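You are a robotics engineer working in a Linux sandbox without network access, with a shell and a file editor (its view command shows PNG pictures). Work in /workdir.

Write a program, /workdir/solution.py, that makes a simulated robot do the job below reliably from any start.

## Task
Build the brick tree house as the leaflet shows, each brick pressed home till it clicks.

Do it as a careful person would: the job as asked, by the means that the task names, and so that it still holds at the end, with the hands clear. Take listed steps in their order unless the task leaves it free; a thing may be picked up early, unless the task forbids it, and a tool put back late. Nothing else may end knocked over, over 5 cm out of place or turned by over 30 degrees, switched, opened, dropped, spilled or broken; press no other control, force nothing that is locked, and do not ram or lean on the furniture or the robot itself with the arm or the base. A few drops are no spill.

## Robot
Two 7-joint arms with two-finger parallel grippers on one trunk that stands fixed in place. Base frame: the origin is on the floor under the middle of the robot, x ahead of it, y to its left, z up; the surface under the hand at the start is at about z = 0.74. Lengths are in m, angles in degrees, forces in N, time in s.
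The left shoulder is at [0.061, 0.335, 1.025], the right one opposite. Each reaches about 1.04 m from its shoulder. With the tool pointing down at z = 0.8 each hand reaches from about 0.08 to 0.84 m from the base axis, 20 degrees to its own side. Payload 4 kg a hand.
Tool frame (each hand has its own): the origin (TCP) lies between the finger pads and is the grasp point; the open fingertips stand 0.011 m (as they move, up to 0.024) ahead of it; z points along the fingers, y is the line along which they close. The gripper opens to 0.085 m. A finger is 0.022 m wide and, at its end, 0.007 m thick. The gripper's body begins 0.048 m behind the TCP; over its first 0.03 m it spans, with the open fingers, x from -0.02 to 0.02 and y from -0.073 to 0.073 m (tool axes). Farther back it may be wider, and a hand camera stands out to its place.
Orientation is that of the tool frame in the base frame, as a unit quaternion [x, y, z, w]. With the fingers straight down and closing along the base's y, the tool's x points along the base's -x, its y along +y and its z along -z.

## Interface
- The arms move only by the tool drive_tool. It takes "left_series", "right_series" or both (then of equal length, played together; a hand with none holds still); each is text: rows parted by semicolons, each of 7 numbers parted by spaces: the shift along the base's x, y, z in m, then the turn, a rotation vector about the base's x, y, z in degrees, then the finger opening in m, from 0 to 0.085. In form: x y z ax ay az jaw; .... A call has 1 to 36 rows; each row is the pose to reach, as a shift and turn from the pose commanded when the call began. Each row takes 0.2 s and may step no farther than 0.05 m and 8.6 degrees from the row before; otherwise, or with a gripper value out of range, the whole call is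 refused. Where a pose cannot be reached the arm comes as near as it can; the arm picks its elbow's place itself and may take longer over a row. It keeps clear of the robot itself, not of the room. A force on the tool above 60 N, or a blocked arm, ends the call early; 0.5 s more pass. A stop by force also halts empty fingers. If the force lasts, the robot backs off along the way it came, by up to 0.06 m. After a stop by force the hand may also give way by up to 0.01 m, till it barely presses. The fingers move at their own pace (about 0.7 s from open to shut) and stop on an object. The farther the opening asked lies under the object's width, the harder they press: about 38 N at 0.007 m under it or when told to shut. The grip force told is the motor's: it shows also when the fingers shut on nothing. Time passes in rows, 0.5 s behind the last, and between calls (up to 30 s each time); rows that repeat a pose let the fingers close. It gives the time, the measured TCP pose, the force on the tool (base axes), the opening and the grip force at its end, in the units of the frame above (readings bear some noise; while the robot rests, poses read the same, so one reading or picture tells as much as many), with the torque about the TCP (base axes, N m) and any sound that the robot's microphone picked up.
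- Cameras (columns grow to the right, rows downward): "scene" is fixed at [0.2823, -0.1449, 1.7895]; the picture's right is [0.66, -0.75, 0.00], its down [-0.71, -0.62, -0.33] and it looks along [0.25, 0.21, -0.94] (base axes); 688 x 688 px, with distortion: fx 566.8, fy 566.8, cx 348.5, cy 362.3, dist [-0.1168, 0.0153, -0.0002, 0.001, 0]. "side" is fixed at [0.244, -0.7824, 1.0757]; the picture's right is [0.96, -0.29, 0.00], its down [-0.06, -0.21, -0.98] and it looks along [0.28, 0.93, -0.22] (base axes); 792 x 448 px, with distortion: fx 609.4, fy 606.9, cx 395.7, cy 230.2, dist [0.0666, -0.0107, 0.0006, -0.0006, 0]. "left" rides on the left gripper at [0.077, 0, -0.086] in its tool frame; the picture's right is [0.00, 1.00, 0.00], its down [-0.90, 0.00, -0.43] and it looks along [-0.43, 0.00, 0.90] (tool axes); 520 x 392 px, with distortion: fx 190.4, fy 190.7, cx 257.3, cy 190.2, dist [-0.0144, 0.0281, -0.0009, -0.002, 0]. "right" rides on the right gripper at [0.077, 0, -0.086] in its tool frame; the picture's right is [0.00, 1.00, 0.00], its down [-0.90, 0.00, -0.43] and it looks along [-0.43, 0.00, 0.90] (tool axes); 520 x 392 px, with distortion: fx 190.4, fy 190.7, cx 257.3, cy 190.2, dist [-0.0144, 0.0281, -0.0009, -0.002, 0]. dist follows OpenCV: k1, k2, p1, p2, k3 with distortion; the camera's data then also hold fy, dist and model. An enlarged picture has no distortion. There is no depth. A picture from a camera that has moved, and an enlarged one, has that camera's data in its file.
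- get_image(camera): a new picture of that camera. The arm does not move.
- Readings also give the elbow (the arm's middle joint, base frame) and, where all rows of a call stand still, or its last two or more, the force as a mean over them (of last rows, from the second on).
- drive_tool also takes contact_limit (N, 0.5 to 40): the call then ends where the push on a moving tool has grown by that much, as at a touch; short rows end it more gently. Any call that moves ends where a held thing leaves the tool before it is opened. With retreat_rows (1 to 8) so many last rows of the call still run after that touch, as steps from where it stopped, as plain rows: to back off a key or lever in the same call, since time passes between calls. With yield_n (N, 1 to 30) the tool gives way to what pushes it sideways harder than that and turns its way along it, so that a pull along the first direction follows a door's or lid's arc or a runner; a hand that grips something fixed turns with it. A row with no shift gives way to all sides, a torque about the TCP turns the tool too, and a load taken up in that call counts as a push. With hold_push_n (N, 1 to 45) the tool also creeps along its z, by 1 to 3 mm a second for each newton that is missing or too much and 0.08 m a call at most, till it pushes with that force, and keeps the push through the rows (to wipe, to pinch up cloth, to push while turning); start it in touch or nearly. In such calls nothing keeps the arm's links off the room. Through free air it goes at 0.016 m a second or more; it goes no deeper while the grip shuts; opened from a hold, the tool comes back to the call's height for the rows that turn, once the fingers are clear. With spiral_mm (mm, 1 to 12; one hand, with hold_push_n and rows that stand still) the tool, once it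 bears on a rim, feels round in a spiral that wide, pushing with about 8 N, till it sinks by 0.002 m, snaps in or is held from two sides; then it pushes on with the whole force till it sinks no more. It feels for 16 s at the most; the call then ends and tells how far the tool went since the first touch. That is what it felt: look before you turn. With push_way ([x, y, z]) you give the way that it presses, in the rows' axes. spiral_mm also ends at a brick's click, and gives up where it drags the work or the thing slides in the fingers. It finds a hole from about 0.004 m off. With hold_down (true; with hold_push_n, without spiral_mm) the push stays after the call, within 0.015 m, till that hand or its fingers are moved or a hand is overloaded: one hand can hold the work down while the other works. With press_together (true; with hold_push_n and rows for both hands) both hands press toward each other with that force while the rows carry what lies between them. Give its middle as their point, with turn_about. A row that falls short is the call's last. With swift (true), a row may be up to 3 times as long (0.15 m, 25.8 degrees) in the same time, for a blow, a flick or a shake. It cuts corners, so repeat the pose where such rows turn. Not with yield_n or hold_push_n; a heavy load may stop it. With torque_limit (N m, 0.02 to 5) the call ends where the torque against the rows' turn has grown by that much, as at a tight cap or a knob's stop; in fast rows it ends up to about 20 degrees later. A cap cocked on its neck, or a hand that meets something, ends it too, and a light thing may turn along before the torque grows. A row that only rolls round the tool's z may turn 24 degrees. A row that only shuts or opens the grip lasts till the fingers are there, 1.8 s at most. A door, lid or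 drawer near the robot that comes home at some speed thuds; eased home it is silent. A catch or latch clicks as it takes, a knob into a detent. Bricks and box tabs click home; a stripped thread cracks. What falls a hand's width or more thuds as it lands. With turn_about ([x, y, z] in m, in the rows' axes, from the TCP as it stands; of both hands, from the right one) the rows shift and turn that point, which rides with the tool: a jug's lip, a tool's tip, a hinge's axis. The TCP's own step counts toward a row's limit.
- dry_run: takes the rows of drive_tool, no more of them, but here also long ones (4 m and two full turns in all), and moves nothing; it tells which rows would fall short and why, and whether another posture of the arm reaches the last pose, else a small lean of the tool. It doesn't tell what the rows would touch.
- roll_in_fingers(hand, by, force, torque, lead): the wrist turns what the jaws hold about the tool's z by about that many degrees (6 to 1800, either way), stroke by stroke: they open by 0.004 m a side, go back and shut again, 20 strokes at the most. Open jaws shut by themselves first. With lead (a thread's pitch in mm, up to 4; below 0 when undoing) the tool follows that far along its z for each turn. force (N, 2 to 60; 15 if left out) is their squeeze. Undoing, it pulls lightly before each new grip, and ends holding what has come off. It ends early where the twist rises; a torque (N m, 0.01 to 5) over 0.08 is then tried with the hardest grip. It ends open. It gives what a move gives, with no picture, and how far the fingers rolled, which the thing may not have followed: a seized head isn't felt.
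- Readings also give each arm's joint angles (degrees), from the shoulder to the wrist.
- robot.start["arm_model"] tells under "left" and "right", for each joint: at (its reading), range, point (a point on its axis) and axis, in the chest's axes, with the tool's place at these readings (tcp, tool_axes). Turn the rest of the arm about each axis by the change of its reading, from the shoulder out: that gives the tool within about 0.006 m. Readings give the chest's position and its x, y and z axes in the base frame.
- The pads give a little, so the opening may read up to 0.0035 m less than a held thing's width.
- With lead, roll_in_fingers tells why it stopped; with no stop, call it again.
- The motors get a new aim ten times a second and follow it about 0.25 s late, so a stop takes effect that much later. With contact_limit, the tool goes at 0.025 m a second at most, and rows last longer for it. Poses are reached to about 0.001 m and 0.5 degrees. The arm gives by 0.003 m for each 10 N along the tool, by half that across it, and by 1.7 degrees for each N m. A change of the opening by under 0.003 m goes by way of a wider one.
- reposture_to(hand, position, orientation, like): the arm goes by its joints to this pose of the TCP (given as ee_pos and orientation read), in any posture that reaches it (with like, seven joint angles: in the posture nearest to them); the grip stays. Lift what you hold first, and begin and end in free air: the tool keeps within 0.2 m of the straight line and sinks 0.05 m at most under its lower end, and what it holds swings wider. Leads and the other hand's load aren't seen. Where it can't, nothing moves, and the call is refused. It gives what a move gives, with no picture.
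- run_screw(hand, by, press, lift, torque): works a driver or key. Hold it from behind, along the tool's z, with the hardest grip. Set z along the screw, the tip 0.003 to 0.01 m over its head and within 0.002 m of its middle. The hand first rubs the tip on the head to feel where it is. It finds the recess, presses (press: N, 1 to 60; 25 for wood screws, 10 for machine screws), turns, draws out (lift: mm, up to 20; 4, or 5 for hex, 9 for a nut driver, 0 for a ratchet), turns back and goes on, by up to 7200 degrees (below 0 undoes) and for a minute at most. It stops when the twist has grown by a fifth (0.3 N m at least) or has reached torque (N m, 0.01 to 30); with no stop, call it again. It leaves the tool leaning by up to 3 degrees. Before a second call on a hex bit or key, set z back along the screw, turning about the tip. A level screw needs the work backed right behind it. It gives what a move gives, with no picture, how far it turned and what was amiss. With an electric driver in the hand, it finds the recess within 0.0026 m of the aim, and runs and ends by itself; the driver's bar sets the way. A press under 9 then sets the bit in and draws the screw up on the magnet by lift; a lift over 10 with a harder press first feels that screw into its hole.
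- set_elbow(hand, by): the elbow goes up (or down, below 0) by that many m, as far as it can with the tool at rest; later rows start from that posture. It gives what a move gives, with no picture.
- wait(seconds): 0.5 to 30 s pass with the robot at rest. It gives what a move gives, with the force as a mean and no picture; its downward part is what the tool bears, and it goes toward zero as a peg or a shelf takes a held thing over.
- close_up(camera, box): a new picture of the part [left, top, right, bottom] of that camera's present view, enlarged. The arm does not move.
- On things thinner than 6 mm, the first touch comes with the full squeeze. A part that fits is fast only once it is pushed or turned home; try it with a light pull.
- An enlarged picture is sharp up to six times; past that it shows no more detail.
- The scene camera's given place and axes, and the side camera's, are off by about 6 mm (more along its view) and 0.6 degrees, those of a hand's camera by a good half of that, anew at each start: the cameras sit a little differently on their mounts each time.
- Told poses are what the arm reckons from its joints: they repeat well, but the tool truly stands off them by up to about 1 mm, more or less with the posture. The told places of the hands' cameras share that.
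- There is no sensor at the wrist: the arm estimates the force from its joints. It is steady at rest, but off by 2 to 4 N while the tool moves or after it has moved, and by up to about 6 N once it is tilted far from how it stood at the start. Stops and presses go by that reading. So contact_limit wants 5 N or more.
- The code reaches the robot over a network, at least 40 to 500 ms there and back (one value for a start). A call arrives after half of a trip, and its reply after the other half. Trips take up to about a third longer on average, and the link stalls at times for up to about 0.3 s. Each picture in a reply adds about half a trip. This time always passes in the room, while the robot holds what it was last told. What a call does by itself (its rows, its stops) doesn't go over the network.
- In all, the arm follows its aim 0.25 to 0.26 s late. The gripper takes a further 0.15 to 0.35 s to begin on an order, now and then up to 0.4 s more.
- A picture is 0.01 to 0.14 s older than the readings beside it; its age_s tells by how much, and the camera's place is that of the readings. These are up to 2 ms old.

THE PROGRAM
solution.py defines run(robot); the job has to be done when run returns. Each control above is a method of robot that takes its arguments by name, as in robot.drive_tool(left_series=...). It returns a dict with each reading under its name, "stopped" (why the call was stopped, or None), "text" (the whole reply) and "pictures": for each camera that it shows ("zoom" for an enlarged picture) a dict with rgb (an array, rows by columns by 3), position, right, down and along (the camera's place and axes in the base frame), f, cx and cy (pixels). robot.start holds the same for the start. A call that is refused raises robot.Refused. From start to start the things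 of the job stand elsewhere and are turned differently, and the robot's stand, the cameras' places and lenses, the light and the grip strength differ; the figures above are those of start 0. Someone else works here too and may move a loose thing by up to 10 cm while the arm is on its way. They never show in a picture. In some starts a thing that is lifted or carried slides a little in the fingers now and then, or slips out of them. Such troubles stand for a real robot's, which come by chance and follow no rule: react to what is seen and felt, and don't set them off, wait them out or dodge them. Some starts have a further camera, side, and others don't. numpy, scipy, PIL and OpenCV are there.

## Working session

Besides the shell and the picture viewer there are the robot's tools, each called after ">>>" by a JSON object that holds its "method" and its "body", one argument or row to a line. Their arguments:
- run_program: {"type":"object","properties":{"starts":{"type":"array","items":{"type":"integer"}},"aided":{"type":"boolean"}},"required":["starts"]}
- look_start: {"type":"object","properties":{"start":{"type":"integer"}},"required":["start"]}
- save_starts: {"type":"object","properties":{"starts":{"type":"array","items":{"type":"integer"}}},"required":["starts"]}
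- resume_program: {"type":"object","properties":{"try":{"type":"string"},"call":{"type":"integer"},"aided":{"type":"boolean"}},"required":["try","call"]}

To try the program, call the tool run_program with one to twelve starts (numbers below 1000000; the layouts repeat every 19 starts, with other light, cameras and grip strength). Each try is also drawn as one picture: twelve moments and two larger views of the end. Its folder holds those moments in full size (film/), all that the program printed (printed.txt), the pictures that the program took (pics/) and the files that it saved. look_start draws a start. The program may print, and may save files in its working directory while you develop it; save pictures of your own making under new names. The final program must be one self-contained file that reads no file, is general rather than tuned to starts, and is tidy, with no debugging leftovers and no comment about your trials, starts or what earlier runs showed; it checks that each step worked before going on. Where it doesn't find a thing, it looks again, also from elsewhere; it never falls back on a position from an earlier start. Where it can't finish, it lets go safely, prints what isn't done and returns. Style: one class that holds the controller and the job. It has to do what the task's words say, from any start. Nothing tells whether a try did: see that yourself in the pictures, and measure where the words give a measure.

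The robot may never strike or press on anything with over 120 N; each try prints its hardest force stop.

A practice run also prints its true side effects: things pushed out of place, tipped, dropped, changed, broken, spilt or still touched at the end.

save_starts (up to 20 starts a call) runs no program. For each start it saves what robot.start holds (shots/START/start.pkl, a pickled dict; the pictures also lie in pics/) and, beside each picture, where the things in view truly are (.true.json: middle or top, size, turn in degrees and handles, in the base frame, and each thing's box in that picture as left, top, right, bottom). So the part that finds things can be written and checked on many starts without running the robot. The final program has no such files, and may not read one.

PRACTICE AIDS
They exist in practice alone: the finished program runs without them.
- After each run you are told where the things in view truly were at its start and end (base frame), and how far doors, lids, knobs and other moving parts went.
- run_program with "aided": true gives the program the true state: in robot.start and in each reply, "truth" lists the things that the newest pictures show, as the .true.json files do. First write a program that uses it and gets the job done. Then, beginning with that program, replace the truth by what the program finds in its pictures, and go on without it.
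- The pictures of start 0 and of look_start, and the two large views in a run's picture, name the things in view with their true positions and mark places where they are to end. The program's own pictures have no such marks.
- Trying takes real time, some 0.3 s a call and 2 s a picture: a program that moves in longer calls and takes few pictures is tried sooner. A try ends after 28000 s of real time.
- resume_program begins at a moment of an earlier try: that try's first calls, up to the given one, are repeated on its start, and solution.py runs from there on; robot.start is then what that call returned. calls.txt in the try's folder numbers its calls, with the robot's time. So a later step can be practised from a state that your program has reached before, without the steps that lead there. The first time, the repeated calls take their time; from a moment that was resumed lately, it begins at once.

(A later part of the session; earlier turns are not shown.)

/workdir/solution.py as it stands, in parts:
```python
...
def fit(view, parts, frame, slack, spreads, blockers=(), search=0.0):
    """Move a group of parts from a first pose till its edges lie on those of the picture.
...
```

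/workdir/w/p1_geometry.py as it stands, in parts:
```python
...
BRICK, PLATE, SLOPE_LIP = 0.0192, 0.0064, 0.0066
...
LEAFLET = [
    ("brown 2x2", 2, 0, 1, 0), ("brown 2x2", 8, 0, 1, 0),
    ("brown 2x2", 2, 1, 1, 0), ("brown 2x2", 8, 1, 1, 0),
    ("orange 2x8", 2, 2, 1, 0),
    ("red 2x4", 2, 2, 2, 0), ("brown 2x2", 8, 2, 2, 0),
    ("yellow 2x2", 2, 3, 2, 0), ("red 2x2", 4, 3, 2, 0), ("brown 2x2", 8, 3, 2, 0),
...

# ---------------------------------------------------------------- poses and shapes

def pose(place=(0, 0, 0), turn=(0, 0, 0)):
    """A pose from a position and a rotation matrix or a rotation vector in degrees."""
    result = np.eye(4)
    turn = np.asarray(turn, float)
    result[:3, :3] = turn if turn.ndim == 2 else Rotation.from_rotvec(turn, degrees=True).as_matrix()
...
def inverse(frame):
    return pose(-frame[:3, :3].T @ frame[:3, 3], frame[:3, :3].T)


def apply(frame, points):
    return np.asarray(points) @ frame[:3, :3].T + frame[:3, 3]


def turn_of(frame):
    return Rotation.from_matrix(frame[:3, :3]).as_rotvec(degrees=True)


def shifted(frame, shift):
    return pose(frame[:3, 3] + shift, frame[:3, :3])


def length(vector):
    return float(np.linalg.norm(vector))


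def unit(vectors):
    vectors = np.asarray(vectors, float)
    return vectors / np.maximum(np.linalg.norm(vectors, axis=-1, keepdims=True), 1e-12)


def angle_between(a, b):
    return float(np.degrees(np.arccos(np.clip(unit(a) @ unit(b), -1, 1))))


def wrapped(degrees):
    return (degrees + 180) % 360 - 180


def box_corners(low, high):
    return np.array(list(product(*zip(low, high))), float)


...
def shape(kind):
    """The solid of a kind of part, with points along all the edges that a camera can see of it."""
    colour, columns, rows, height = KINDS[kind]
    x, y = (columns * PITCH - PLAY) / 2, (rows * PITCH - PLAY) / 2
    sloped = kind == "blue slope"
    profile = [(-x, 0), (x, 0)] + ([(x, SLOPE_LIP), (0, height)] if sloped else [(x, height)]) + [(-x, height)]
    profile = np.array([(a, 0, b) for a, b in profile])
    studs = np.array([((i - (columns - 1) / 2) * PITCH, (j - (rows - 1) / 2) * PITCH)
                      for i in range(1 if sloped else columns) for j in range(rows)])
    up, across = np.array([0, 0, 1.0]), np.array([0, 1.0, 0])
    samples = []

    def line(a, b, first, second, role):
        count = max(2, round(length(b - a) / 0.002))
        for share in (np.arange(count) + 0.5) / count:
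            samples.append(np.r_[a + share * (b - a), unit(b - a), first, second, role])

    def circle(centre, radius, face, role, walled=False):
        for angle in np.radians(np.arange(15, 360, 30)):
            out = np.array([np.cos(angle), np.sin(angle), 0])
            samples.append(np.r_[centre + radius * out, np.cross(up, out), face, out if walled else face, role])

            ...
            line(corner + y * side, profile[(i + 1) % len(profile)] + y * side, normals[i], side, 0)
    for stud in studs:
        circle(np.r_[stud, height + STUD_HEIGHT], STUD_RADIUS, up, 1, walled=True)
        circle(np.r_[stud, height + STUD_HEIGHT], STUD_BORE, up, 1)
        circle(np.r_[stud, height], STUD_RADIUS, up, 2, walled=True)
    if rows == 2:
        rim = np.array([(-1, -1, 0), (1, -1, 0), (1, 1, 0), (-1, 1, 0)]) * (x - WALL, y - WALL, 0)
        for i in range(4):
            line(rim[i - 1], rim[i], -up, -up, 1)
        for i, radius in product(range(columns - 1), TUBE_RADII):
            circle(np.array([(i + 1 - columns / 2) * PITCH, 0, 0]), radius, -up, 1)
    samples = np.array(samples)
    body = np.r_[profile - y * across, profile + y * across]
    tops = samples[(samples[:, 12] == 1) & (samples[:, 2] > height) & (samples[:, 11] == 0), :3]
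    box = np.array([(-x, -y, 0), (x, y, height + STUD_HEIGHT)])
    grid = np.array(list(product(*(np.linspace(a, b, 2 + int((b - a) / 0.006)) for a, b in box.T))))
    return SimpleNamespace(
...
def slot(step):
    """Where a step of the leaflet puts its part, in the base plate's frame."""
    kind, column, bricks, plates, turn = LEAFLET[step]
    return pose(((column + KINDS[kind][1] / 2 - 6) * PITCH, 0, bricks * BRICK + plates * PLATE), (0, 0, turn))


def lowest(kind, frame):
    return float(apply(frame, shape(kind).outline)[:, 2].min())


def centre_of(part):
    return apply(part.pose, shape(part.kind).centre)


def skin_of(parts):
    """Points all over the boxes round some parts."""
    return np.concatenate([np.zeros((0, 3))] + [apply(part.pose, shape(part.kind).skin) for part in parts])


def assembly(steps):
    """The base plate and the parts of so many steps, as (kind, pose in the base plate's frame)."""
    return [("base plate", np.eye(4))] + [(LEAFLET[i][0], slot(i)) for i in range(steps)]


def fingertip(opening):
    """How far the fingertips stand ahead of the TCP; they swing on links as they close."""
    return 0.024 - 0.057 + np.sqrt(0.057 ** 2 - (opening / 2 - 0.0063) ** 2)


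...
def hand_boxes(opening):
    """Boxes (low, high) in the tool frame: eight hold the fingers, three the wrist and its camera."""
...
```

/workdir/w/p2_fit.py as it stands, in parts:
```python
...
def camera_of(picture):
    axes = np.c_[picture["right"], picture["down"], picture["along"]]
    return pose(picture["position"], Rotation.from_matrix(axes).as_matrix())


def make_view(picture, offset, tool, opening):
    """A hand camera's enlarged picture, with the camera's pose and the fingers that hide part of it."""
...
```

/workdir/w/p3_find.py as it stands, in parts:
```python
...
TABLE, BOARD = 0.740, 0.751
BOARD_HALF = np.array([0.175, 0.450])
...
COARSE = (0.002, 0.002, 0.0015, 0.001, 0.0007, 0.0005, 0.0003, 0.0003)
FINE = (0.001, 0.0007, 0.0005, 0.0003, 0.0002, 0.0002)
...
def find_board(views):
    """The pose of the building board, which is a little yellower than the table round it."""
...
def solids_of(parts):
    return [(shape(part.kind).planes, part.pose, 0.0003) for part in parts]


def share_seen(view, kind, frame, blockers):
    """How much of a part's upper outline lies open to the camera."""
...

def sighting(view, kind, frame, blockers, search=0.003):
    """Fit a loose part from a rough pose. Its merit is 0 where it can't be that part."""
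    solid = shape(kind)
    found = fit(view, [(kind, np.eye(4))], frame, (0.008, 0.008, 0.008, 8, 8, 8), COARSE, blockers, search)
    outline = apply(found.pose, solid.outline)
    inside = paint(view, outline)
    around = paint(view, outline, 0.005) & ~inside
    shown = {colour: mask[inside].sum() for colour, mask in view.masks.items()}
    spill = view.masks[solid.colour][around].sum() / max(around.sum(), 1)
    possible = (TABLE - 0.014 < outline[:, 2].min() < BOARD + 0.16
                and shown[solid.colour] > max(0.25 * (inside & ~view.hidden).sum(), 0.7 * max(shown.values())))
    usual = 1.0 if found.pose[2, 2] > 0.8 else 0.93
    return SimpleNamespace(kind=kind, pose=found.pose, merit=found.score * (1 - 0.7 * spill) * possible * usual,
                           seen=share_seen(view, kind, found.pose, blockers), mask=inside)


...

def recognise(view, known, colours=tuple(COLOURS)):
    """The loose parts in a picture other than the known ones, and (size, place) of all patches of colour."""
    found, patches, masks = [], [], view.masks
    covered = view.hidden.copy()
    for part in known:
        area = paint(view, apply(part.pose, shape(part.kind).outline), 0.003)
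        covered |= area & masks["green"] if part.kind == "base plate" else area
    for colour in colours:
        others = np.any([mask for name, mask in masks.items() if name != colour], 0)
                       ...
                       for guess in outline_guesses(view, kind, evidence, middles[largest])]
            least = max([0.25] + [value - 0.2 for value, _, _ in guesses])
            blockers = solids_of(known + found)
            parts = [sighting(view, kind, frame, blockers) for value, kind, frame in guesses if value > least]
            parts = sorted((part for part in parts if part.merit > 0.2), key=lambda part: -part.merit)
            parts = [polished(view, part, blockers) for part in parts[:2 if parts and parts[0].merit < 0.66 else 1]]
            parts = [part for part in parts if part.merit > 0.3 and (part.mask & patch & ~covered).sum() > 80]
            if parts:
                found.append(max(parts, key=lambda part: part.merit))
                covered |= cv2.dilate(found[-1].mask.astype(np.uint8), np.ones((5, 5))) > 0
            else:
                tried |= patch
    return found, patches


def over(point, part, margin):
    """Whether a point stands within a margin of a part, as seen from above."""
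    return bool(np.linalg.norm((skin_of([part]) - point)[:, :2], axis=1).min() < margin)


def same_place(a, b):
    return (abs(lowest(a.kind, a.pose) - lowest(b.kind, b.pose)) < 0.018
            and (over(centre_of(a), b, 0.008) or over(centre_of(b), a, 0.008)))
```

```bash
cd /workdir/w; python3 - <<'E'
s=open('p3_find.py').read()
s=s.replace('''def sighting(view, kind, frame, blockers, search=0.003):
    """Fit a loose part from a rough pose. Its merit is 0 where it can't be that part."""
    solid = shape(kind)
    found = fit(view, [(kind, np.eye(4))], frame, (0.008, 0.008, 0.008, 8, 8, 8), COARSE, blockers, search)''','''def sighting(view, kind, frame, blockers, search=0.003, play=(8, 8, 8)):
    """Fit a loose part from a rough pose. Its merit is 0 where it can't be that part."""
    solid = shape(kind)
    found = fit(view, [(kind, np.eye(4))], frame, (0.008, 0.008, 0.008, *play), COARSE, blockers, search)''')
s=s.replace('''def recognise(view, known''','''def levelled(view, part, blockers):
    """A tilt is hard to tell from straight above: take a part to lie flat unless that fits far worse."""
    middle = pose(shape(part.kind).centre)
    frame = part.pose @ middle
    upward = np.abs(frame[2, :3]).argmax() == np.arange(3)
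    axis = frame[:3, :3] @ (upward * np.sign(frame[2, :3]))
    frame[:3, :3] = pose(turn=turn_between(axis, UP))[:3, :3] @ frame[:3, :3]
    flat = sighting(view, part.kind, frame @ inverse(middle), blockers, play=np.where(upward, 8, 0.02))
    if flat.merit < 0.74 * part.merit:
        return part
    flat.merit = max(flat.merit, part.merit)
    return flat


def recognise(view, known''')
s=s.replace('''                found.append(max(parts, key=lambda part: part.merit))
''','''                found.append(levelled(view, max(parts, key=lambda part: part.merit), blockers))
''')
s=s.replace('''def over(point, part, margin):''','''def lies_flat(part):
    return np.abs(part.pose[2, :3]).max() > np.cos(np.radians(1.5))


def over(point, part, margin):''')
open('p3_find.py','w').write(s)
s=open('p1_geometry.py').read()
s=s.replace('''def wrapped(degrees):''','''def turn_between(a, b):
    """The shortest turn from one direction to another, as a rotation vector in degrees."""
    return unit(np.cross(a, b)) * angle_between(a, b)


def apart(a, b):
    """The distance and the angle between two poses."""
    return length(a[:3, 3] - b[:3, 3]), length(turn_of(inverse(a) @ b))


def wrapped(degrees):''')
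s=s.replace('''# ---------------------------------------------------------------- poses and shapes

''','''# ---------------------------------------------------------------- poses and shapes

UP = np.array([0, 0, 1.0])


''')
s=s.replace("    up, across = np.array([0, 0, 1.0]), np.array([0, 1.0, 0])\n","    across = np.array([0, 1.0, 0])\n")
s=s.replace("np.cross(up, out)","np.cross(UP, out)").replace(", up, ",", UP, ").replace("-up, -up","-UP, -UP").replace(", -up, ",", -UP, ")
s=s.replace('''def lowest(kind, frame):''','''def placed(kind, frame):
    return SimpleNamespace(kind=kind, pose=frame)


def lowest(kind, frame):''')
open('p1_geometry.py','w').write(s)
E
grep -n "up\b" p1_geometry.py
cat > p4_arm.py <<'E'


# ---------------------------------------------------------------- the arms and their room

SIDES = {"left": 1, "right": -1}
SHOULDER = np.array([0.061, 0.335, 1.025])
UPPER_ARM, FOREARM, WRIST_TO_TCP = 0.421, 0.314, 0.310
STRETCH, ELBOW_OUT = 0.722, 15
DOWN = np.diag([1.0, -1.0, -1.0])
WIDE = 0.085


def shoulder(hand):
    return SHOULDER * (1, SIDES[hand], 1)


def range_of(hand, points):
    """How far points are from a shoulder, as seen from above."""
    return np.linalg.norm((points - shoulder(hand))[..., :2], axis=-1)


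def wrist_of(tool):
    return tool[:3, 3] - WRIST_TO_TCP * tool[:3, 2]


def tool_pose(place, yaw, lean=(0, 0, 0)):
    """The tool pointing down with its x axis (the camera's side) toward yaw, then tipped by lean."""
    return pose(place, lean) @ pose(turn=(0, 0, yaw)) @ pose(turn=DOWN)


def posture(hand, tool, elbow=None):
    """How the arm stands at a tool pose, with the elbow where it is told or else up and a little out.

    The yaw is counted on from the forearm's heading, so that turning from one yaw to
    another never runs through the wrist's end stop.
    """
    wrist = wrist_of(tool)
    stretch = length(wrist - shoulder(hand))
    if elbow is None:
        way = unit(wrist - shoulder(hand))
        along = min((UPPER_ARM ** 2 - FOREARM ** 2 + stretch ** 2) / (2 * stretch), UPPER_ARM)
        up = Rotation.from_rotvec(-SIDES[hand] * ELBOW_OUT * way, degrees=True).apply(unit(UP - way[2] * way))
        elbow = shoulder(hand) + along * way + np.sqrt(UPPER_ARM ** 2 - along ** 2) * up
    lean = turn_between(-UP, tool[:3, 2])
    forearm, side = apply(pose(turn=-lean), [wrist - elbow, tool[:3, 0]])
    heading = np.degrees(np.arctan2(forearm[1], forearm[0]))
    twist = wrapped(np.degrees(np.arctan2(side[1], side[0])) - heading)
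    return SimpleNamespace(stretch=stretch, bend=angle_between(wrist - elbow, tool[:3, 2]),
                           twist=twist, yaw=heading + twist, lean=lean)


def strain(hand, tool):
    """How near to its limits the arm stands at a tool pose: 0 is easy, inf is out of reach."""
    if not 0.33 < length(wrist_of(tool) - shoulder(hand)) < STRETCH:
        return np.inf
    arm = posture(hand, tool)
    if not 20 < arm.bend < 108 or abs(arm.twist) > 150:
        return np.inf
    return (abs(arm.twist) / 180) ** 2 + max(0, arm.stretch - 0.69) * 20 + max(0, arm.bend - 95) / 20


def drawn_in(hand, tool):
    """The pose itself, or where that is too far, the nearest one at its height."""
    way = wrist_of(tool) - shoulder(hand)
    excess = length(way[:2]) - np.sqrt(max(STRETCH ** 2 - way[2] ** 2, 0))
    return shifted(tool, -max(excess, 0) * unit(way * (1, 1, 0)))


def path_through(hand, poses, step, elbow=None):
    """Tool poses at most a step apart, from the first of some poses through the others."""
    arms = [posture(hand, tool, None if index else elbow) for index, tool in enumerate(poses)]
    states = [np.r_[tool[:3, 3], arm.yaw, arm.lean] for tool, arm in zip(poses, arms)]
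    path = []
    for start, end in zip(states, states[1:]):
        way = end - start
        count = int(np.ceil(max(length(way[:3]) / step, (abs(way[3]) + length(way[4:])) / 8, 1)))
        path += [tool_pose(state[:3], state[3], state[4:]) for state in np.linspace(start, end, count + 1)[1:]]
    return path


def stances(hand, point, yaw):
    """Tool poses at a point: first upright and near a yaw, then leaning ever more toward the shoulder."""
    outward = unit((point - shoulder(hand)) * (1, 1, 0))
    choices = sorted(product(range(0, 51, 10), range(-180, 180, 20)), key=lambda pair: 4 * pair[0] + abs(pair[1]))
    return (tool_pose(point, yaw + turn, lean * np.cross(outward, UP)) for lean, turn in choices)


@lru_cache(None)
def hand_corners(opening):
    return np.concatenate([box_corners(*box) for box in hand_boxes(opening)])


def gap(boxes, frame, points):
    """The least distance, up to 0.03, from boxes that ride on a frame to some points; below 0 inside."""
    points = apply(inverse(frame), points)
    points = points[((points > boxes[:, 0].min(0) - 0.03) & (points < boxes[:, 1].max(0) + 0.03)).all(1)]
    return float(np.maximum(boxes[:, None, 0] - points, points - boxes[:, None, 1]).max(2).min(initial=0.03))


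def inside_board(board, points):
    """How far points are within the board's rim, as seen from above."""
    return (BOARD_HALF - np.abs(apply(inverse(board), points)[..., :2])).min(-1)


def ground_under(board, points):
    return np.where(inside_board(board, points) > -0.004, BOARD, TABLE)


def intrusion(board, points):
    """How deep points reach to where other things stand: the leaflet behind the board, low things beside it."""
    x, y, z = apply(inverse(board), points).T
    behind = x - BOARD_HALF[0] - 0.45 * (z + BOARD - TABLE)
    beside = np.minimum(np.abs(y) - BOARD_HALF[1] - 0.015, 0.065 - z)
    return max(0.0, behind.max(), beside.max())


@lru_cache(None)
def grips(kind):
    """The ways to hold a part: the tool's pose in the part's frame, the width held and a cost."""
    solid, found = shape(kind), []
    for axis, sign, angle in product(range(3), (1, -1), np.arange(0, 360, 7.5)):
        width = round(solid.box[1, axis] - solid.box[0, axis], 4)
        across = sign * np.eye(3)[axis]
        ahead = Rotation.from_rotvec(angle * across, degrees=True).apply(np.eye(3)[axis - 1])
        axes = np.c_[np.cross(across, ahead), across, ahead]
        middle = solid.box.mean(0) if axis == 2 else solid.centre
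        if solid.sloped:
            middle = middle + [(0, 0, -0.005), (0, 0, 0), (-0.008, 0, 0)][axis]
        awkward = axis == 2 or axis == 0 and solid.period != 90
        for back, shift in product((0, 0.001, 0.002, 0.003, 0.0045, 0.006), (0, -0.02, 0.02, -0.04, 0.04)):
            if (width < 0.07 and abs(shift) <= (solid.half[0] - 0.012) * (axis > 0)
                    and (solid.height == BRICK or back < 0.0011 + 0.011 * abs(axes[2, 0]))):
                tool = pose(middle + (shift, 0, 0) + (0.0026 - back - fingertip(width)) * ahead, axes)
                found.append(SimpleNamespace(tool=tool, width=width, cost=100 * back + 30 * abs(shift) + awkward,
                                             seats=not awkward and not shift and ahead[2] < -0.96))
    return found


def restings(kind):
    """How a part can be set down: the turn that rests it on a face, and the regrasps it then still needs."""
    solid = shape(kind)
    found = [(pose(), 0)]
    if solid.height == BRICK:
        found += [(pose(turn=(0, -90, 0)), 1)] + [(pose(turn=(0, 90, 0)), 1)] * (not solid.sloped)
        found += [(pose(turn=(sign * 90, 0, 0)), 1 + (solid.half[0] > 0.035)) for sign in (1, -1)]
    return found


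def cheapest(options, complete):
    """The best plan from options (cost, ...), where complete(...) gives a plan with a further cost, or None."""
    best = None
    for cost, *option in sorted(options, key=lambda entry: entry[0]):
        if best and cost > best.cost:
            break
        plan = complete(*option)
        if plan:
            plan.cost += cost
            best = plan if not best or plan.cost < best.cost else best
    return best
E
cat > p5_job.py <<'E'


# ---------------------------------------------------------------- the controller and the job

HOVER = 0.026
GIVE = 0.0003  # how far the arm gives along the tool for each newton
SEARCH_SPOTS = [(0.57, 0.01), (0.74, 0.01), (0.74, -0.24), (0.57, -0.24),
                (0.57, 0.26), (0.74, 0.26), (0.74, 0.51), (0.57, 0.51)]


class TreeHouseBuilder:
    """Drives the arms, keeps a map of the parts and builds the leaflet's model part by part.

    A step that goes wrong raises RuntimeError; the job then frees the hand and looks again.
    """

    def __init__(self, robot):
        self.robot, self.readings = robot, robot.start
        self.lens = {hand: robot.start["pictures"][hand] for hand in SIDES}
        self.mount = {hand: inverse(self.tool(hand)) @ camera_of(self.lens[hand]) for hand in SIDES}
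        self.offset = {hand: np.zeros(3) for hand in SIDES}
        self.aim = {hand: self.tool(hand) for hand in SIDES}
        self.jaw = dict.fromkeys(SIDES, WIDE)
        self.hand = None
        self.held = None
        self.board = None
        self.plate = None
        self.loose = []
        self.leads = []
        self.built = 0
        self.overlooked = 0

    # ------------------------------------------------------------ moving

    def tool(self, hand):
        return pose(self.readings[f"{hand}_ee_pos"], Rotation.from_quat(self.readings[f"{hand}_orientation"]).as_matrix())

    def drive(self, path, **options):
        """Send the working hand through some poses; gives the reason if it was stopped."""
        hand = self.hand
        for first in range(0, len(path), 22):
            rows, aim = path[first:first + 22], self.aim[hand]
            series = ";".join(" ".join(f"{value:.5f}" for value in (*(row - aim)[:3, 3], *turn_of(row @ inverse(aim)),
                                                                    self.jaw[hand])) for row in rows)
            self.readings = self.robot.drive_tool(**{f"{hand}_series": series}, **options)
            stopped = self.readings["stopped"]
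            self.aim[hand] = self.tool(hand) if stopped else rows[-1]
            if self.held and abs(self.readings[f"{hand}_grip_width"] - self.held.width) > 0.004:
                raise RuntimeError(f"the {self.held.kind} is not between the fingers")
            if stopped:
                return stopped
        return None

    def path_to(self, *goals, step=0.045):
        hand = self.hand
        return path_through(hand, [self.aim[hand], *goals], step, np.array(self.readings[f"{hand}_elbow"]))

    def move(self, *goals, step=0.045, **options):
        """Go through free air, and make up for it once where the tool ends up off the last goal."""
        for _ in range(3):
            stopped = self.drive(self.path_to(*goals, step=step) + [goals[-1]], **options)
            if stopped and "left the tool" in stopped:
                continue
            if stopped:
                raise RuntimeError(f"the {self.hand} hand met something")
            distance, angle = apart(self.tool(self.hand), goals[-1])
            if distance < 0.002 and angle < 1.2:
                return
            self.aim[self.hand], goals = self.tool(self.hand), goals[-1:]
        raise RuntimeError(f"the {self.hand} hand falls short")

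    def set_jaw(self, opening):
        self.jaw[self.hand] = min(opening, WIDE)
        self.drive([self.aim[self.hand]])

    def rise(self, height):
        self.move(drawn_in(self.hand, shifted(self.aim[self.hand], height * UP)), step=0.02)

    def room(self, tool, obstacles):
        """The least gap between the hand with its load and the things round it."""
        corners = apply(tool, hand_corners(self.jaw[self.hand] if not self.held else self.held.width))
        room = gap(hand_boxes(self.jaw[self.hand] if not self.held else self.held.width), tool, obstacles)
        if self.held:
            frame = tool @ inverse(self.held.tool)
            room = min(room, gap(shape(self.held.kind).box[None], frame, obstacles))
            corners = np.r_[corners, apply(frame, shape(self.held.kind).body)]
        if self.board is None:
            return room
        return min(room, corners[:, 2].min() - BOARD - 0.01, 0.03 - intrusion(self.board, corners))

    def travel(self, goal):
        """Go up, across and down to a pose, as low as the things on the way allow."""
        start, obstacles = self.aim[self.hand], self.obstacles()
        least = 0.9 * min(0.02, self.room(start, obstacles), self.room(goal, obstacles))
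        routes = []
        for height in (0, *np.arange(BOARD + 0.07, BOARD + 0.26, 0.03)):
            ends = [drawn_in(self.hand, shifted(end, max(height - end[2, 3], 0) * UP)) for end in (start, goal)]
            goals = [end for end, base in zip(ends, (start, goal)) if height > base[2, 3]] + [goal]
            room = min(self.room(tool, obstacles) for tool in self.path_to(*goals, step=0.02))
            across = min(self.room(tool, obstacles) for tool in path_through(self.hand, ends, 0.02))
            routes.append((min(room - least, 0) + min(across - 0.02, 0), goals))
            if routes[-1][0] == 0 or not height and room > least and apart(start, goal)[0] < 0.012:
                break
        self.move(*max(routes, key=lambda route: route[0])[1])

    def park(self):
        """Take the working hand off to its own side."""
        if self.hand:
            self.travel(tool_pose((0.36, 0.50 * SIDES[self.hand], 1.02), -100 * SIDES[self.hand]))
        self.hand = None

    def use(self, hand):
        if hand != self.hand:
            self.park()
            self.hand = hand

    # ------------------------------------------------------------ looking

    def structure(self):
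        if self.plate is None:
            return []
        return [placed(kind, self.plate.pose @ place) for kind, place in assembly(self.built)]

    def obstacles(self, but=None):
        return skin_of(self.structure() + [part for part in self.loose if part is not but])

    def picture(self, point, span):
        """An enlarged picture from the working hand that shows so many m round a point."""
        hand, lens = self.hand, self.lens[self.hand]
        local = apply(inverse(self.tool(hand) @ self.mount[hand]), point)
        size = np.array(lens["rgb"].shape[1::-1])
        half = size / 2 / np.clip(size[1] * local[2] / lens["f"] / span, 1.05, 6)
        middle = np.clip(lens["f"] * local[:2] / local[2] + (lens["cx"], lens["cy"]), half, size - half)
        reply = self.robot.close_up(camera=hand, box=np.r_[middle - half, middle + half].round(1).tolist())
        return make_view(reply["pictures"]["zoom"], self.offset[hand], self.tool(hand),
                         round(self.readings[f"{hand}_grip_width"], 3))

    def look_at(self, point, span, yaw=None, hand=None):
        """Bring a camera over a point, the higher the more it is to show, and take a picture."""
        point = np.asarray(point, float)
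        nearest = min(SIDES, key=lambda side: range_of(side, point) - 0.06 * (side == self.hand))
        self.use(self.hand if self.held else hand or nearest)
        if not self.held:
            self.jaw[self.hand] = WIDE
        yaw = posture(self.hand, self.aim[self.hand]).yaw if yaw is None else yaw
        obstacles = self.obstacles()
        for farther in (0, 0.04, 0.08):
            distance = span + farther
            for stance in stances(self.hand, point, yaw):
                tool = stance @ pose((0.06 - 0.3 * distance, 0, 0.086 - distance) if span < 0.2 else
                                     (-0.037, 0, 0.106 - distance))
                if strain(self.hand, tool) < np.inf and self.room(tool, obstacles) > 0.02:
                    self.travel(tool)
                    return self.picture(point, span)
        raise RuntimeError("no camera gets near enough")

    def grounded(self, view, part):
        """Slide a part along the line of sight till it rests on the table or the board beneath it."""
        outline = apply(part.pose, shape(part.kind).outline)
        foot = centre_of(part) if lies_flat(part) else outline[outline[:, 2].argmin()]
        drop = outline[:, 2].min() - ground_under(self.board, foot)
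        if abs(drop) < 0.011 and not (self.plate and part.kind != "base plate" and over(foot, self.plate, 0.004)):
            ray = centre_of(part) - view.camera[:3, 3]
            part.pose = shifted(part.pose, -drop * ray / ray[2])
        return part

    def in_play(self, point):
        """Whether a part can lie there: the leaflet's printed bricks stand behind the board."""
        x, y, _ = apply(inverse(self.board), point)
        return x < BOARD_HALF[0] + (0.02 if y > -0.05 else 0.10)

    def absorb(self, view):
        """Bring the map of loose parts up to date with a picture; gives the parts seen whole in it."""
        structure = self.structure() + ([placed(self.held.kind, self.tool(self.hand) @ inverse(self.held.tool))]
                                        if self.held else [])
        blockers = solids_of(part for part in structure if part.kind != "base plate")
        found, patches = recognise(view, structure)
        for part in list(self.loose):
            others = blockers + solids_of(other for other in self.loose if other is not part)
            if share_seen(view, part.kind, part.pose, others) > 0.9:
                self.loose.remove(part)
                found.append(levelled(view, sighting(view, part.kind, part.pose, others, 0.006), others))
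        fresh = []
        for part in sorted(found, key=lambda part: -part.merit - (part.kind == "base plate")):
            if (part.merit > 0.5 and part.seen > 0.9 and self.in_play(centre_of(part))
                    and not any(same_place(part, other) for other in fresh)):
                fresh.append(self.grounded(view, part))
        self.loose = [part for part in self.loose if not any(same_place(part, other) for other in fresh)] + fresh
        for part in fresh:
            if part.kind == "base plate":
                self.loose.remove(part)
                self.plate = self.plate or part
        if self.plate:
            self.loose = [part for part in self.loose if not over(centre_of(part), self.plate, 0.004)
                          or lowest(part.kind, part.pose) > centre_of(self.plate)[2]]
        self.leads += [(area, place) for area, place in patches if area > 0.0003 and self.in_play(place)]
        return [part for part in self.loose if any(part is other for other in fresh)]

    def missing(self):
        """The kinds of the parts still to be built in that the map doesn't hold."""
        wanted = Counter(kind for kind, *_ in LEAFLET[self.built:]) - Counter(part.kind for part in self.loose)
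        return ["base plate"] * (self.plate is None) + list(wanted.elements())

    def survey(self):
        """Look over the whole work area, to find the board and the parts."""
        views = [self.look_at((*spot, BOARD), 0.32, 0, "left" if spot[1] > 0.1 else "right") for spot in SEARCH_SPOTS]
        strength, self.board = find_board(views)
        if strength < 30:
            raise RuntimeError("the building board is not in sight")
        for view in views:
            self.absorb(view)

    def take_stock(self):
        """Search while parts are missing: first where colour was seen, then everywhere from other sides."""
        spots = [((*spot, BOARD), yaw) for yaw in (100, -100) for spot in SEARCH_SPOTS + NEAR_SPOTS]
        visited = []
        while len(self.missing()) > self.overlooked or self.plate is None or LEAFLET[self.built][0] in self.missing():
            self.leads = [(area, place) for area, place in self.leads
                          if not any(over(place, part, 0.02) for part in self.structure() + self.loose)
                          and sum(length(place - other) < 0.03 for other in visited) < 1]
            if self.leads:
                area, place = max(self.leads, key=lambda lead: lead[0])
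                visited.append(place)
                self.absorb(self.look_at(place, 0.32 if area > 0.003 else 0.2, 70 * (-1) ** len(visited)))
            elif spots:
                spot, yaw = spots.pop(0)
                self.absorb(self.look_at(spot, 0.32, yaw))
            elif self.plate and LEAFLET[self.built][0] not in self.missing():
                self.overlooked = len(self.missing())
            else:
                raise LookupError(f"not found: {', '.join(self.missing())}")
        self.leads = []

    def inspect(self, part, hand, yaw):
        """Look closely at a part; gives it as it lies now, or None where it has gone."""
        before = None
        for turn in (0, 110, -110):
            span = 0.11 + 2 * shape(part.kind).half[0] * 0.75 + 0.03 * (turn != 0)
            fresh = self.absorb(self.look_at(centre_of(part), min(span, 0.199), yaw + turn, hand))
            near = [other for other in fresh if other.kind == part.kind and length(centre_of(other) - centre_of(part)) < 0.03]
            if near:
                part = max(near, key=lambda other: other.merit)
                confirmed = before is not None and angle_between(before[:3, 2], part.pose[:3, 2]) < 12
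                if confirmed or part.merit > 0.6 and part.pose[2, 2] > 0.85:
                    return part
                before = part.pose
            elif not any(other is part for other in self.loose):
                self.leads.append((1.0, centre_of(part)))
                return None
        return part if before is not None else None

    def calibrate(self, hand):
        """Measure how far a hand's camera sits off its told place, from three looks at one flat part."""
        flat = [part for part in self.loose if part.pose[2, 2] > 0.999 and inside_board(self.board, centre_of(part)) > 0.01]
        for part in sorted(flat, key=lambda part: abs(range_of(hand, centre_of(part)) - 0.52))[:3]:
            way = centre_of(part) - shoulder(hand)
            rows, seen = [np.c_[0.02 * np.eye(3), np.zeros((3, 2))]], [np.zeros(3)]
            for turn in (-110, 0, 110):
                view = self.look_at(centre_of(part), 0.16, np.degrees(np.arctan2(way[1], way[0])) + turn, hand)
                found = sighting(view, part.kind, part.pose, (), 0.014, (0.3, 0.3, 8))
                if found.merit > 0.5:
                    rows.append(np.c_[view.camera[:3, :3], -np.eye(3)[:, :2]])
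                    seen.append((BOARD + shape(part.kind).half[2]) * UP - centre_of(found) + centre_of(part) * (1, 1, 0))
            rows, seen = np.concatenate(rows), np.concatenate(seen)
            solution = np.linalg.lstsq(rows, seen, rcond=None)[0]
            if len(seen) == 12 and np.abs(rows @ solution - seen).max() < 0.002:
                self.offset[hand] = solution[:3]
                return

    def fit_plate(self, view, frame, blockers=(), search=0.004):
        """Fit the base plate with all that is built on it; one that lay flat is taken to stay so."""
        tilt = 0.3 if frame[2, 2] > 0.9995 else 3
        return fit(view, assembly(self.built), frame, (0.004, 0.004, 0.003, tilt, tilt, 3), COARSE + FINE[-2:],
                   [*blockers, *solids_of(self.loose)], search)

    def find_plate(self):
        """Look for the base plate round its last place, and measure it afresh."""
        point = centre_of(self.plate)
        for turn, span in ((0, 0.30), (90, 0.42), (-90, 0.30), (180, 0.42)):
            view = self.look_at(point, span, posture(self.hand or "left", self.aim[self.hand or "left"]).yaw + turn)
            found, patches = recognise(view, self.loose, ("green",))
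            plates = [part for part in found if part.kind == "base plate"]
            fits = [(self.fit_plate(view, part.pose @ pose(turn=(0, 0, half))), part) for part in plates for half in (0, 180)]
            if fits:
                best, part = max(fits, key=lambda pair: pair[0].rim - apart(pair[0].pose, self.plate.pose)[1] / 9000)
                point = centre_of(part)
                if best.rim > 0.5 and best.score > 0.5 and part.seen > 0.9:
                    self.plate = self.grounded(view, placed("base plate", best.pose))
                    return
            elif patches:
                point = max(patches, key=lambda patch: patch[0])[1]
        raise RuntimeError("the base plate is not in sight")

    # ------------------------------------------------------------ planning

    def fit_hand(self, hand, tool, width, obstacles):
        """The opening with which a hand fits round a part, and a cost; None where it doesn't fit."""
        cost = strain(hand, tool)
        if cost == np.inf:
            return None
        for play in (0.008, 0.004):
            opening = min(width + 2 * play, WIDE)
            corners = apply(tool, np.r_[hand_corners(width), hand_corners(opening)])
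            room = min(gap(hand_boxes(jaw), tool, obstacles) for jaw in (width, opening))
            if room > 0.002 and (corners[:, 2] - ground_under(self.board, corners)).min() > 0.0004:
                cost += 100 * intrusion(self.board, corners) + 0.003 / room + (play < 0.008)
                return SimpleNamespace(opening=opening, cost=cost)
        return None

    def seat_for(self, hand, step, grip, plate):
        """The easiest tool pose that puts a gripped part into its place in the model, with a cost."""
        found = []
        for turn in range(0, 360, shape(LEAFLET[step][0]).period):
            tool = plate @ slot(step) @ pose(turn=(0, 0, turn)) @ grip.tool
            if abs(tool[:3, 1] @ plate[:3, 1]) > 0.9:
                cost = max(strain(hand, tool), strain(hand, shifted(tool, HOVER * UP)))
                found += [SimpleNamespace(tool=tool, turn=turn, cost=cost)] * (cost < np.inf)
        return min(found, key=lambda seat: seat.cost, default=None)

    def builders(self, plate, steps):
        """The hands that can put in all the parts of some steps with the tool upright."""
        def upright(kind):
            return [grip for grip in grips(kind) if grip.seats and grip.cost == 0 and grip.tool[2, 2] < -0.999]
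        return [hand for hand in SIDES if all(any(self.seat_for(hand, step, grip, plate) for grip in upright(LEAFLET[step][0]))
                                              for step in steps)]

    def grip_cost(self, hand, part, grip):
        lean = angle_between(part.pose[:3, :3] @ grip.tool[:3, 2], -UP)
        return grip.cost + (lean / 30) ** 2 + 0.2 * (hand != self.hand) if lean < 61 else np.inf

    def plan_seating(self, part, obstacles):
        """The best way to take a part and put it straight into the model, or None."""
        built = skin_of(self.structure())

        def complete(hand, grip):
            take = self.fit_hand(hand, part.pose @ grip.tool, grip.width, obstacles)
            seat = take and self.seat_for(hand, self.built, grip, self.plate.pose)
            if seat and gap(hand_boxes(grip.width), seat.tool, built) > 0.0015:
                return SimpleNamespace(part=part, hand=hand, grip=grip, opening=take.opening, put=None,
                                       cost=take.cost + seat.cost)
            return None

        options = [(self.grip_cost(hand, part, grip) + 30 * (1 + grip.tool[2, 2]), hand, grip)
                   for hand in SIDES for grip in grips(part.kind) if grip.seats]
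        return cheapest([option for option in options if option[0] < np.inf], complete)

    def free_sites(self, kind, start, hand, obstacles):
        """Clear places on the board that this hand and one that builds both reach, the best first."""
        sites = apply(self.board, [(x, y, 0) for x in np.arange(-0.14, 0.15, 0.02) for y in np.arange(-0.40, 0.41, 0.02)])
        room = np.minimum(KDTree(obstacles[:, :2]).query(sites[:, :2])[0], inside_board(self.board, sites) + 0.02)
        room -= length(shape(kind).half)
        seat = apply(self.plate.pose, slot(self.built)[:3, 3])
        builders = [side for side in SIDES if range_of(side, seat) < 0.68] or list(SIDES)
        reach = np.maximum(range_of(hand, sites), np.min([range_of(side, sites) for side in builders], 0))
        cost = 60 * (0.035 - room).clip(0) + 30 * (reach - 0.65).clip(0) + np.linalg.norm(sites - start, axis=1)
        return [sites[index] for index in cost.argsort()[:24:3] if room[index] > 0.004]

    def plan_putting(self, kind, hand, grip, resting, sites, obstacles, ready):
        """A pose at one of some sites to set a gripped part down in, resting in a given way; or None.

        With ready it must be possible to take the part from there straight into the model.
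        """
        solid = shape(kind)
        resting = shifted(resting, -apply(resting, solid.centre) * (1, 1, 0) - lowest(kind, resting) * UP)
        tool = resting @ grip.tool
        if apply(tool, hand_corners(grip.width))[:, 2].min() < 0.0004:
            return None
        for rank, site in enumerate(sites):
            plans = []
            for yaw in range(0, 360, 20):
                frame = pose(site, (0, 0, yaw)) @ resting
                put = self.fit_hand(hand, frame @ grip.tool, grip.width, obstacles)
                if put:
                    studs_away = frame[:3, 2] @ unit((site - shoulder(hand)) * (1, 1, 0))
                    turn = apart(frame @ grip.tool, self.aim[hand])[1]
                    plans.append(SimpleNamespace(pose=frame, opening=put.opening,
                                                 cost=put.cost + 1 + studs_away + turn / 500 + 0.1 * rank))
            for plan in sorted(plans, key=lambda plan: plan.cost)[:4]:
                if not ready or self.plan_seating(placed(kind, plan.pose), obstacles):
                    return plan
        return None

    def plan_moving(self, part, obstacles, ready):
        """The best way to take a part and set it down elsewhere, turned toward upright; or None."""
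        sites = {hand: self.free_sites(part.kind, centre_of(part), hand, obstacles) for hand in SIDES}

        def complete(hand, grip, resting, upright):
            take = self.fit_hand(hand, part.pose @ grip.tool, grip.width, obstacles)
            put = take and self.plan_putting(part.kind, hand, grip, resting, sites[hand], obstacles, ready and upright)
            return put and SimpleNamespace(part=part, hand=hand, grip=grip, opening=take.opening, put=put,
                                           cost=take.cost + put.cost)

        options = []
        for grip, (resting, regrasps) in product(grips(part.kind), restings(part.kind)):
            across, ahead = resting[2, :3] @ grip.tool[:3, 1:3]
            if abs(across) < 0.1 and ahead < -0.49:
                lean = np.degrees(np.arccos(-ahead.clip(-1, 1)))
                options += [(self.grip_cost(hand, part, grip) + (lean / 30) ** 2 + 20 * regrasps,
                             hand, grip, resting, regrasps == 0) for hand in SIDES]
        return cheapest([option for option in options if option[0] < np.inf], complete)

    def plan_for(self, part, lane=None):
        """How to get a part into the model, or nearer to that; with a lane, how to get it out of the way."""
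        obstacles = self.obstacles(part)
        if lane is not None:
            return self.plan_moving(part, obstacles, False, lane)
        return self.plan_seating(part, obstacles) or self.plan_moving(part, obstacles, True)
E
```

```text
(no output)
```

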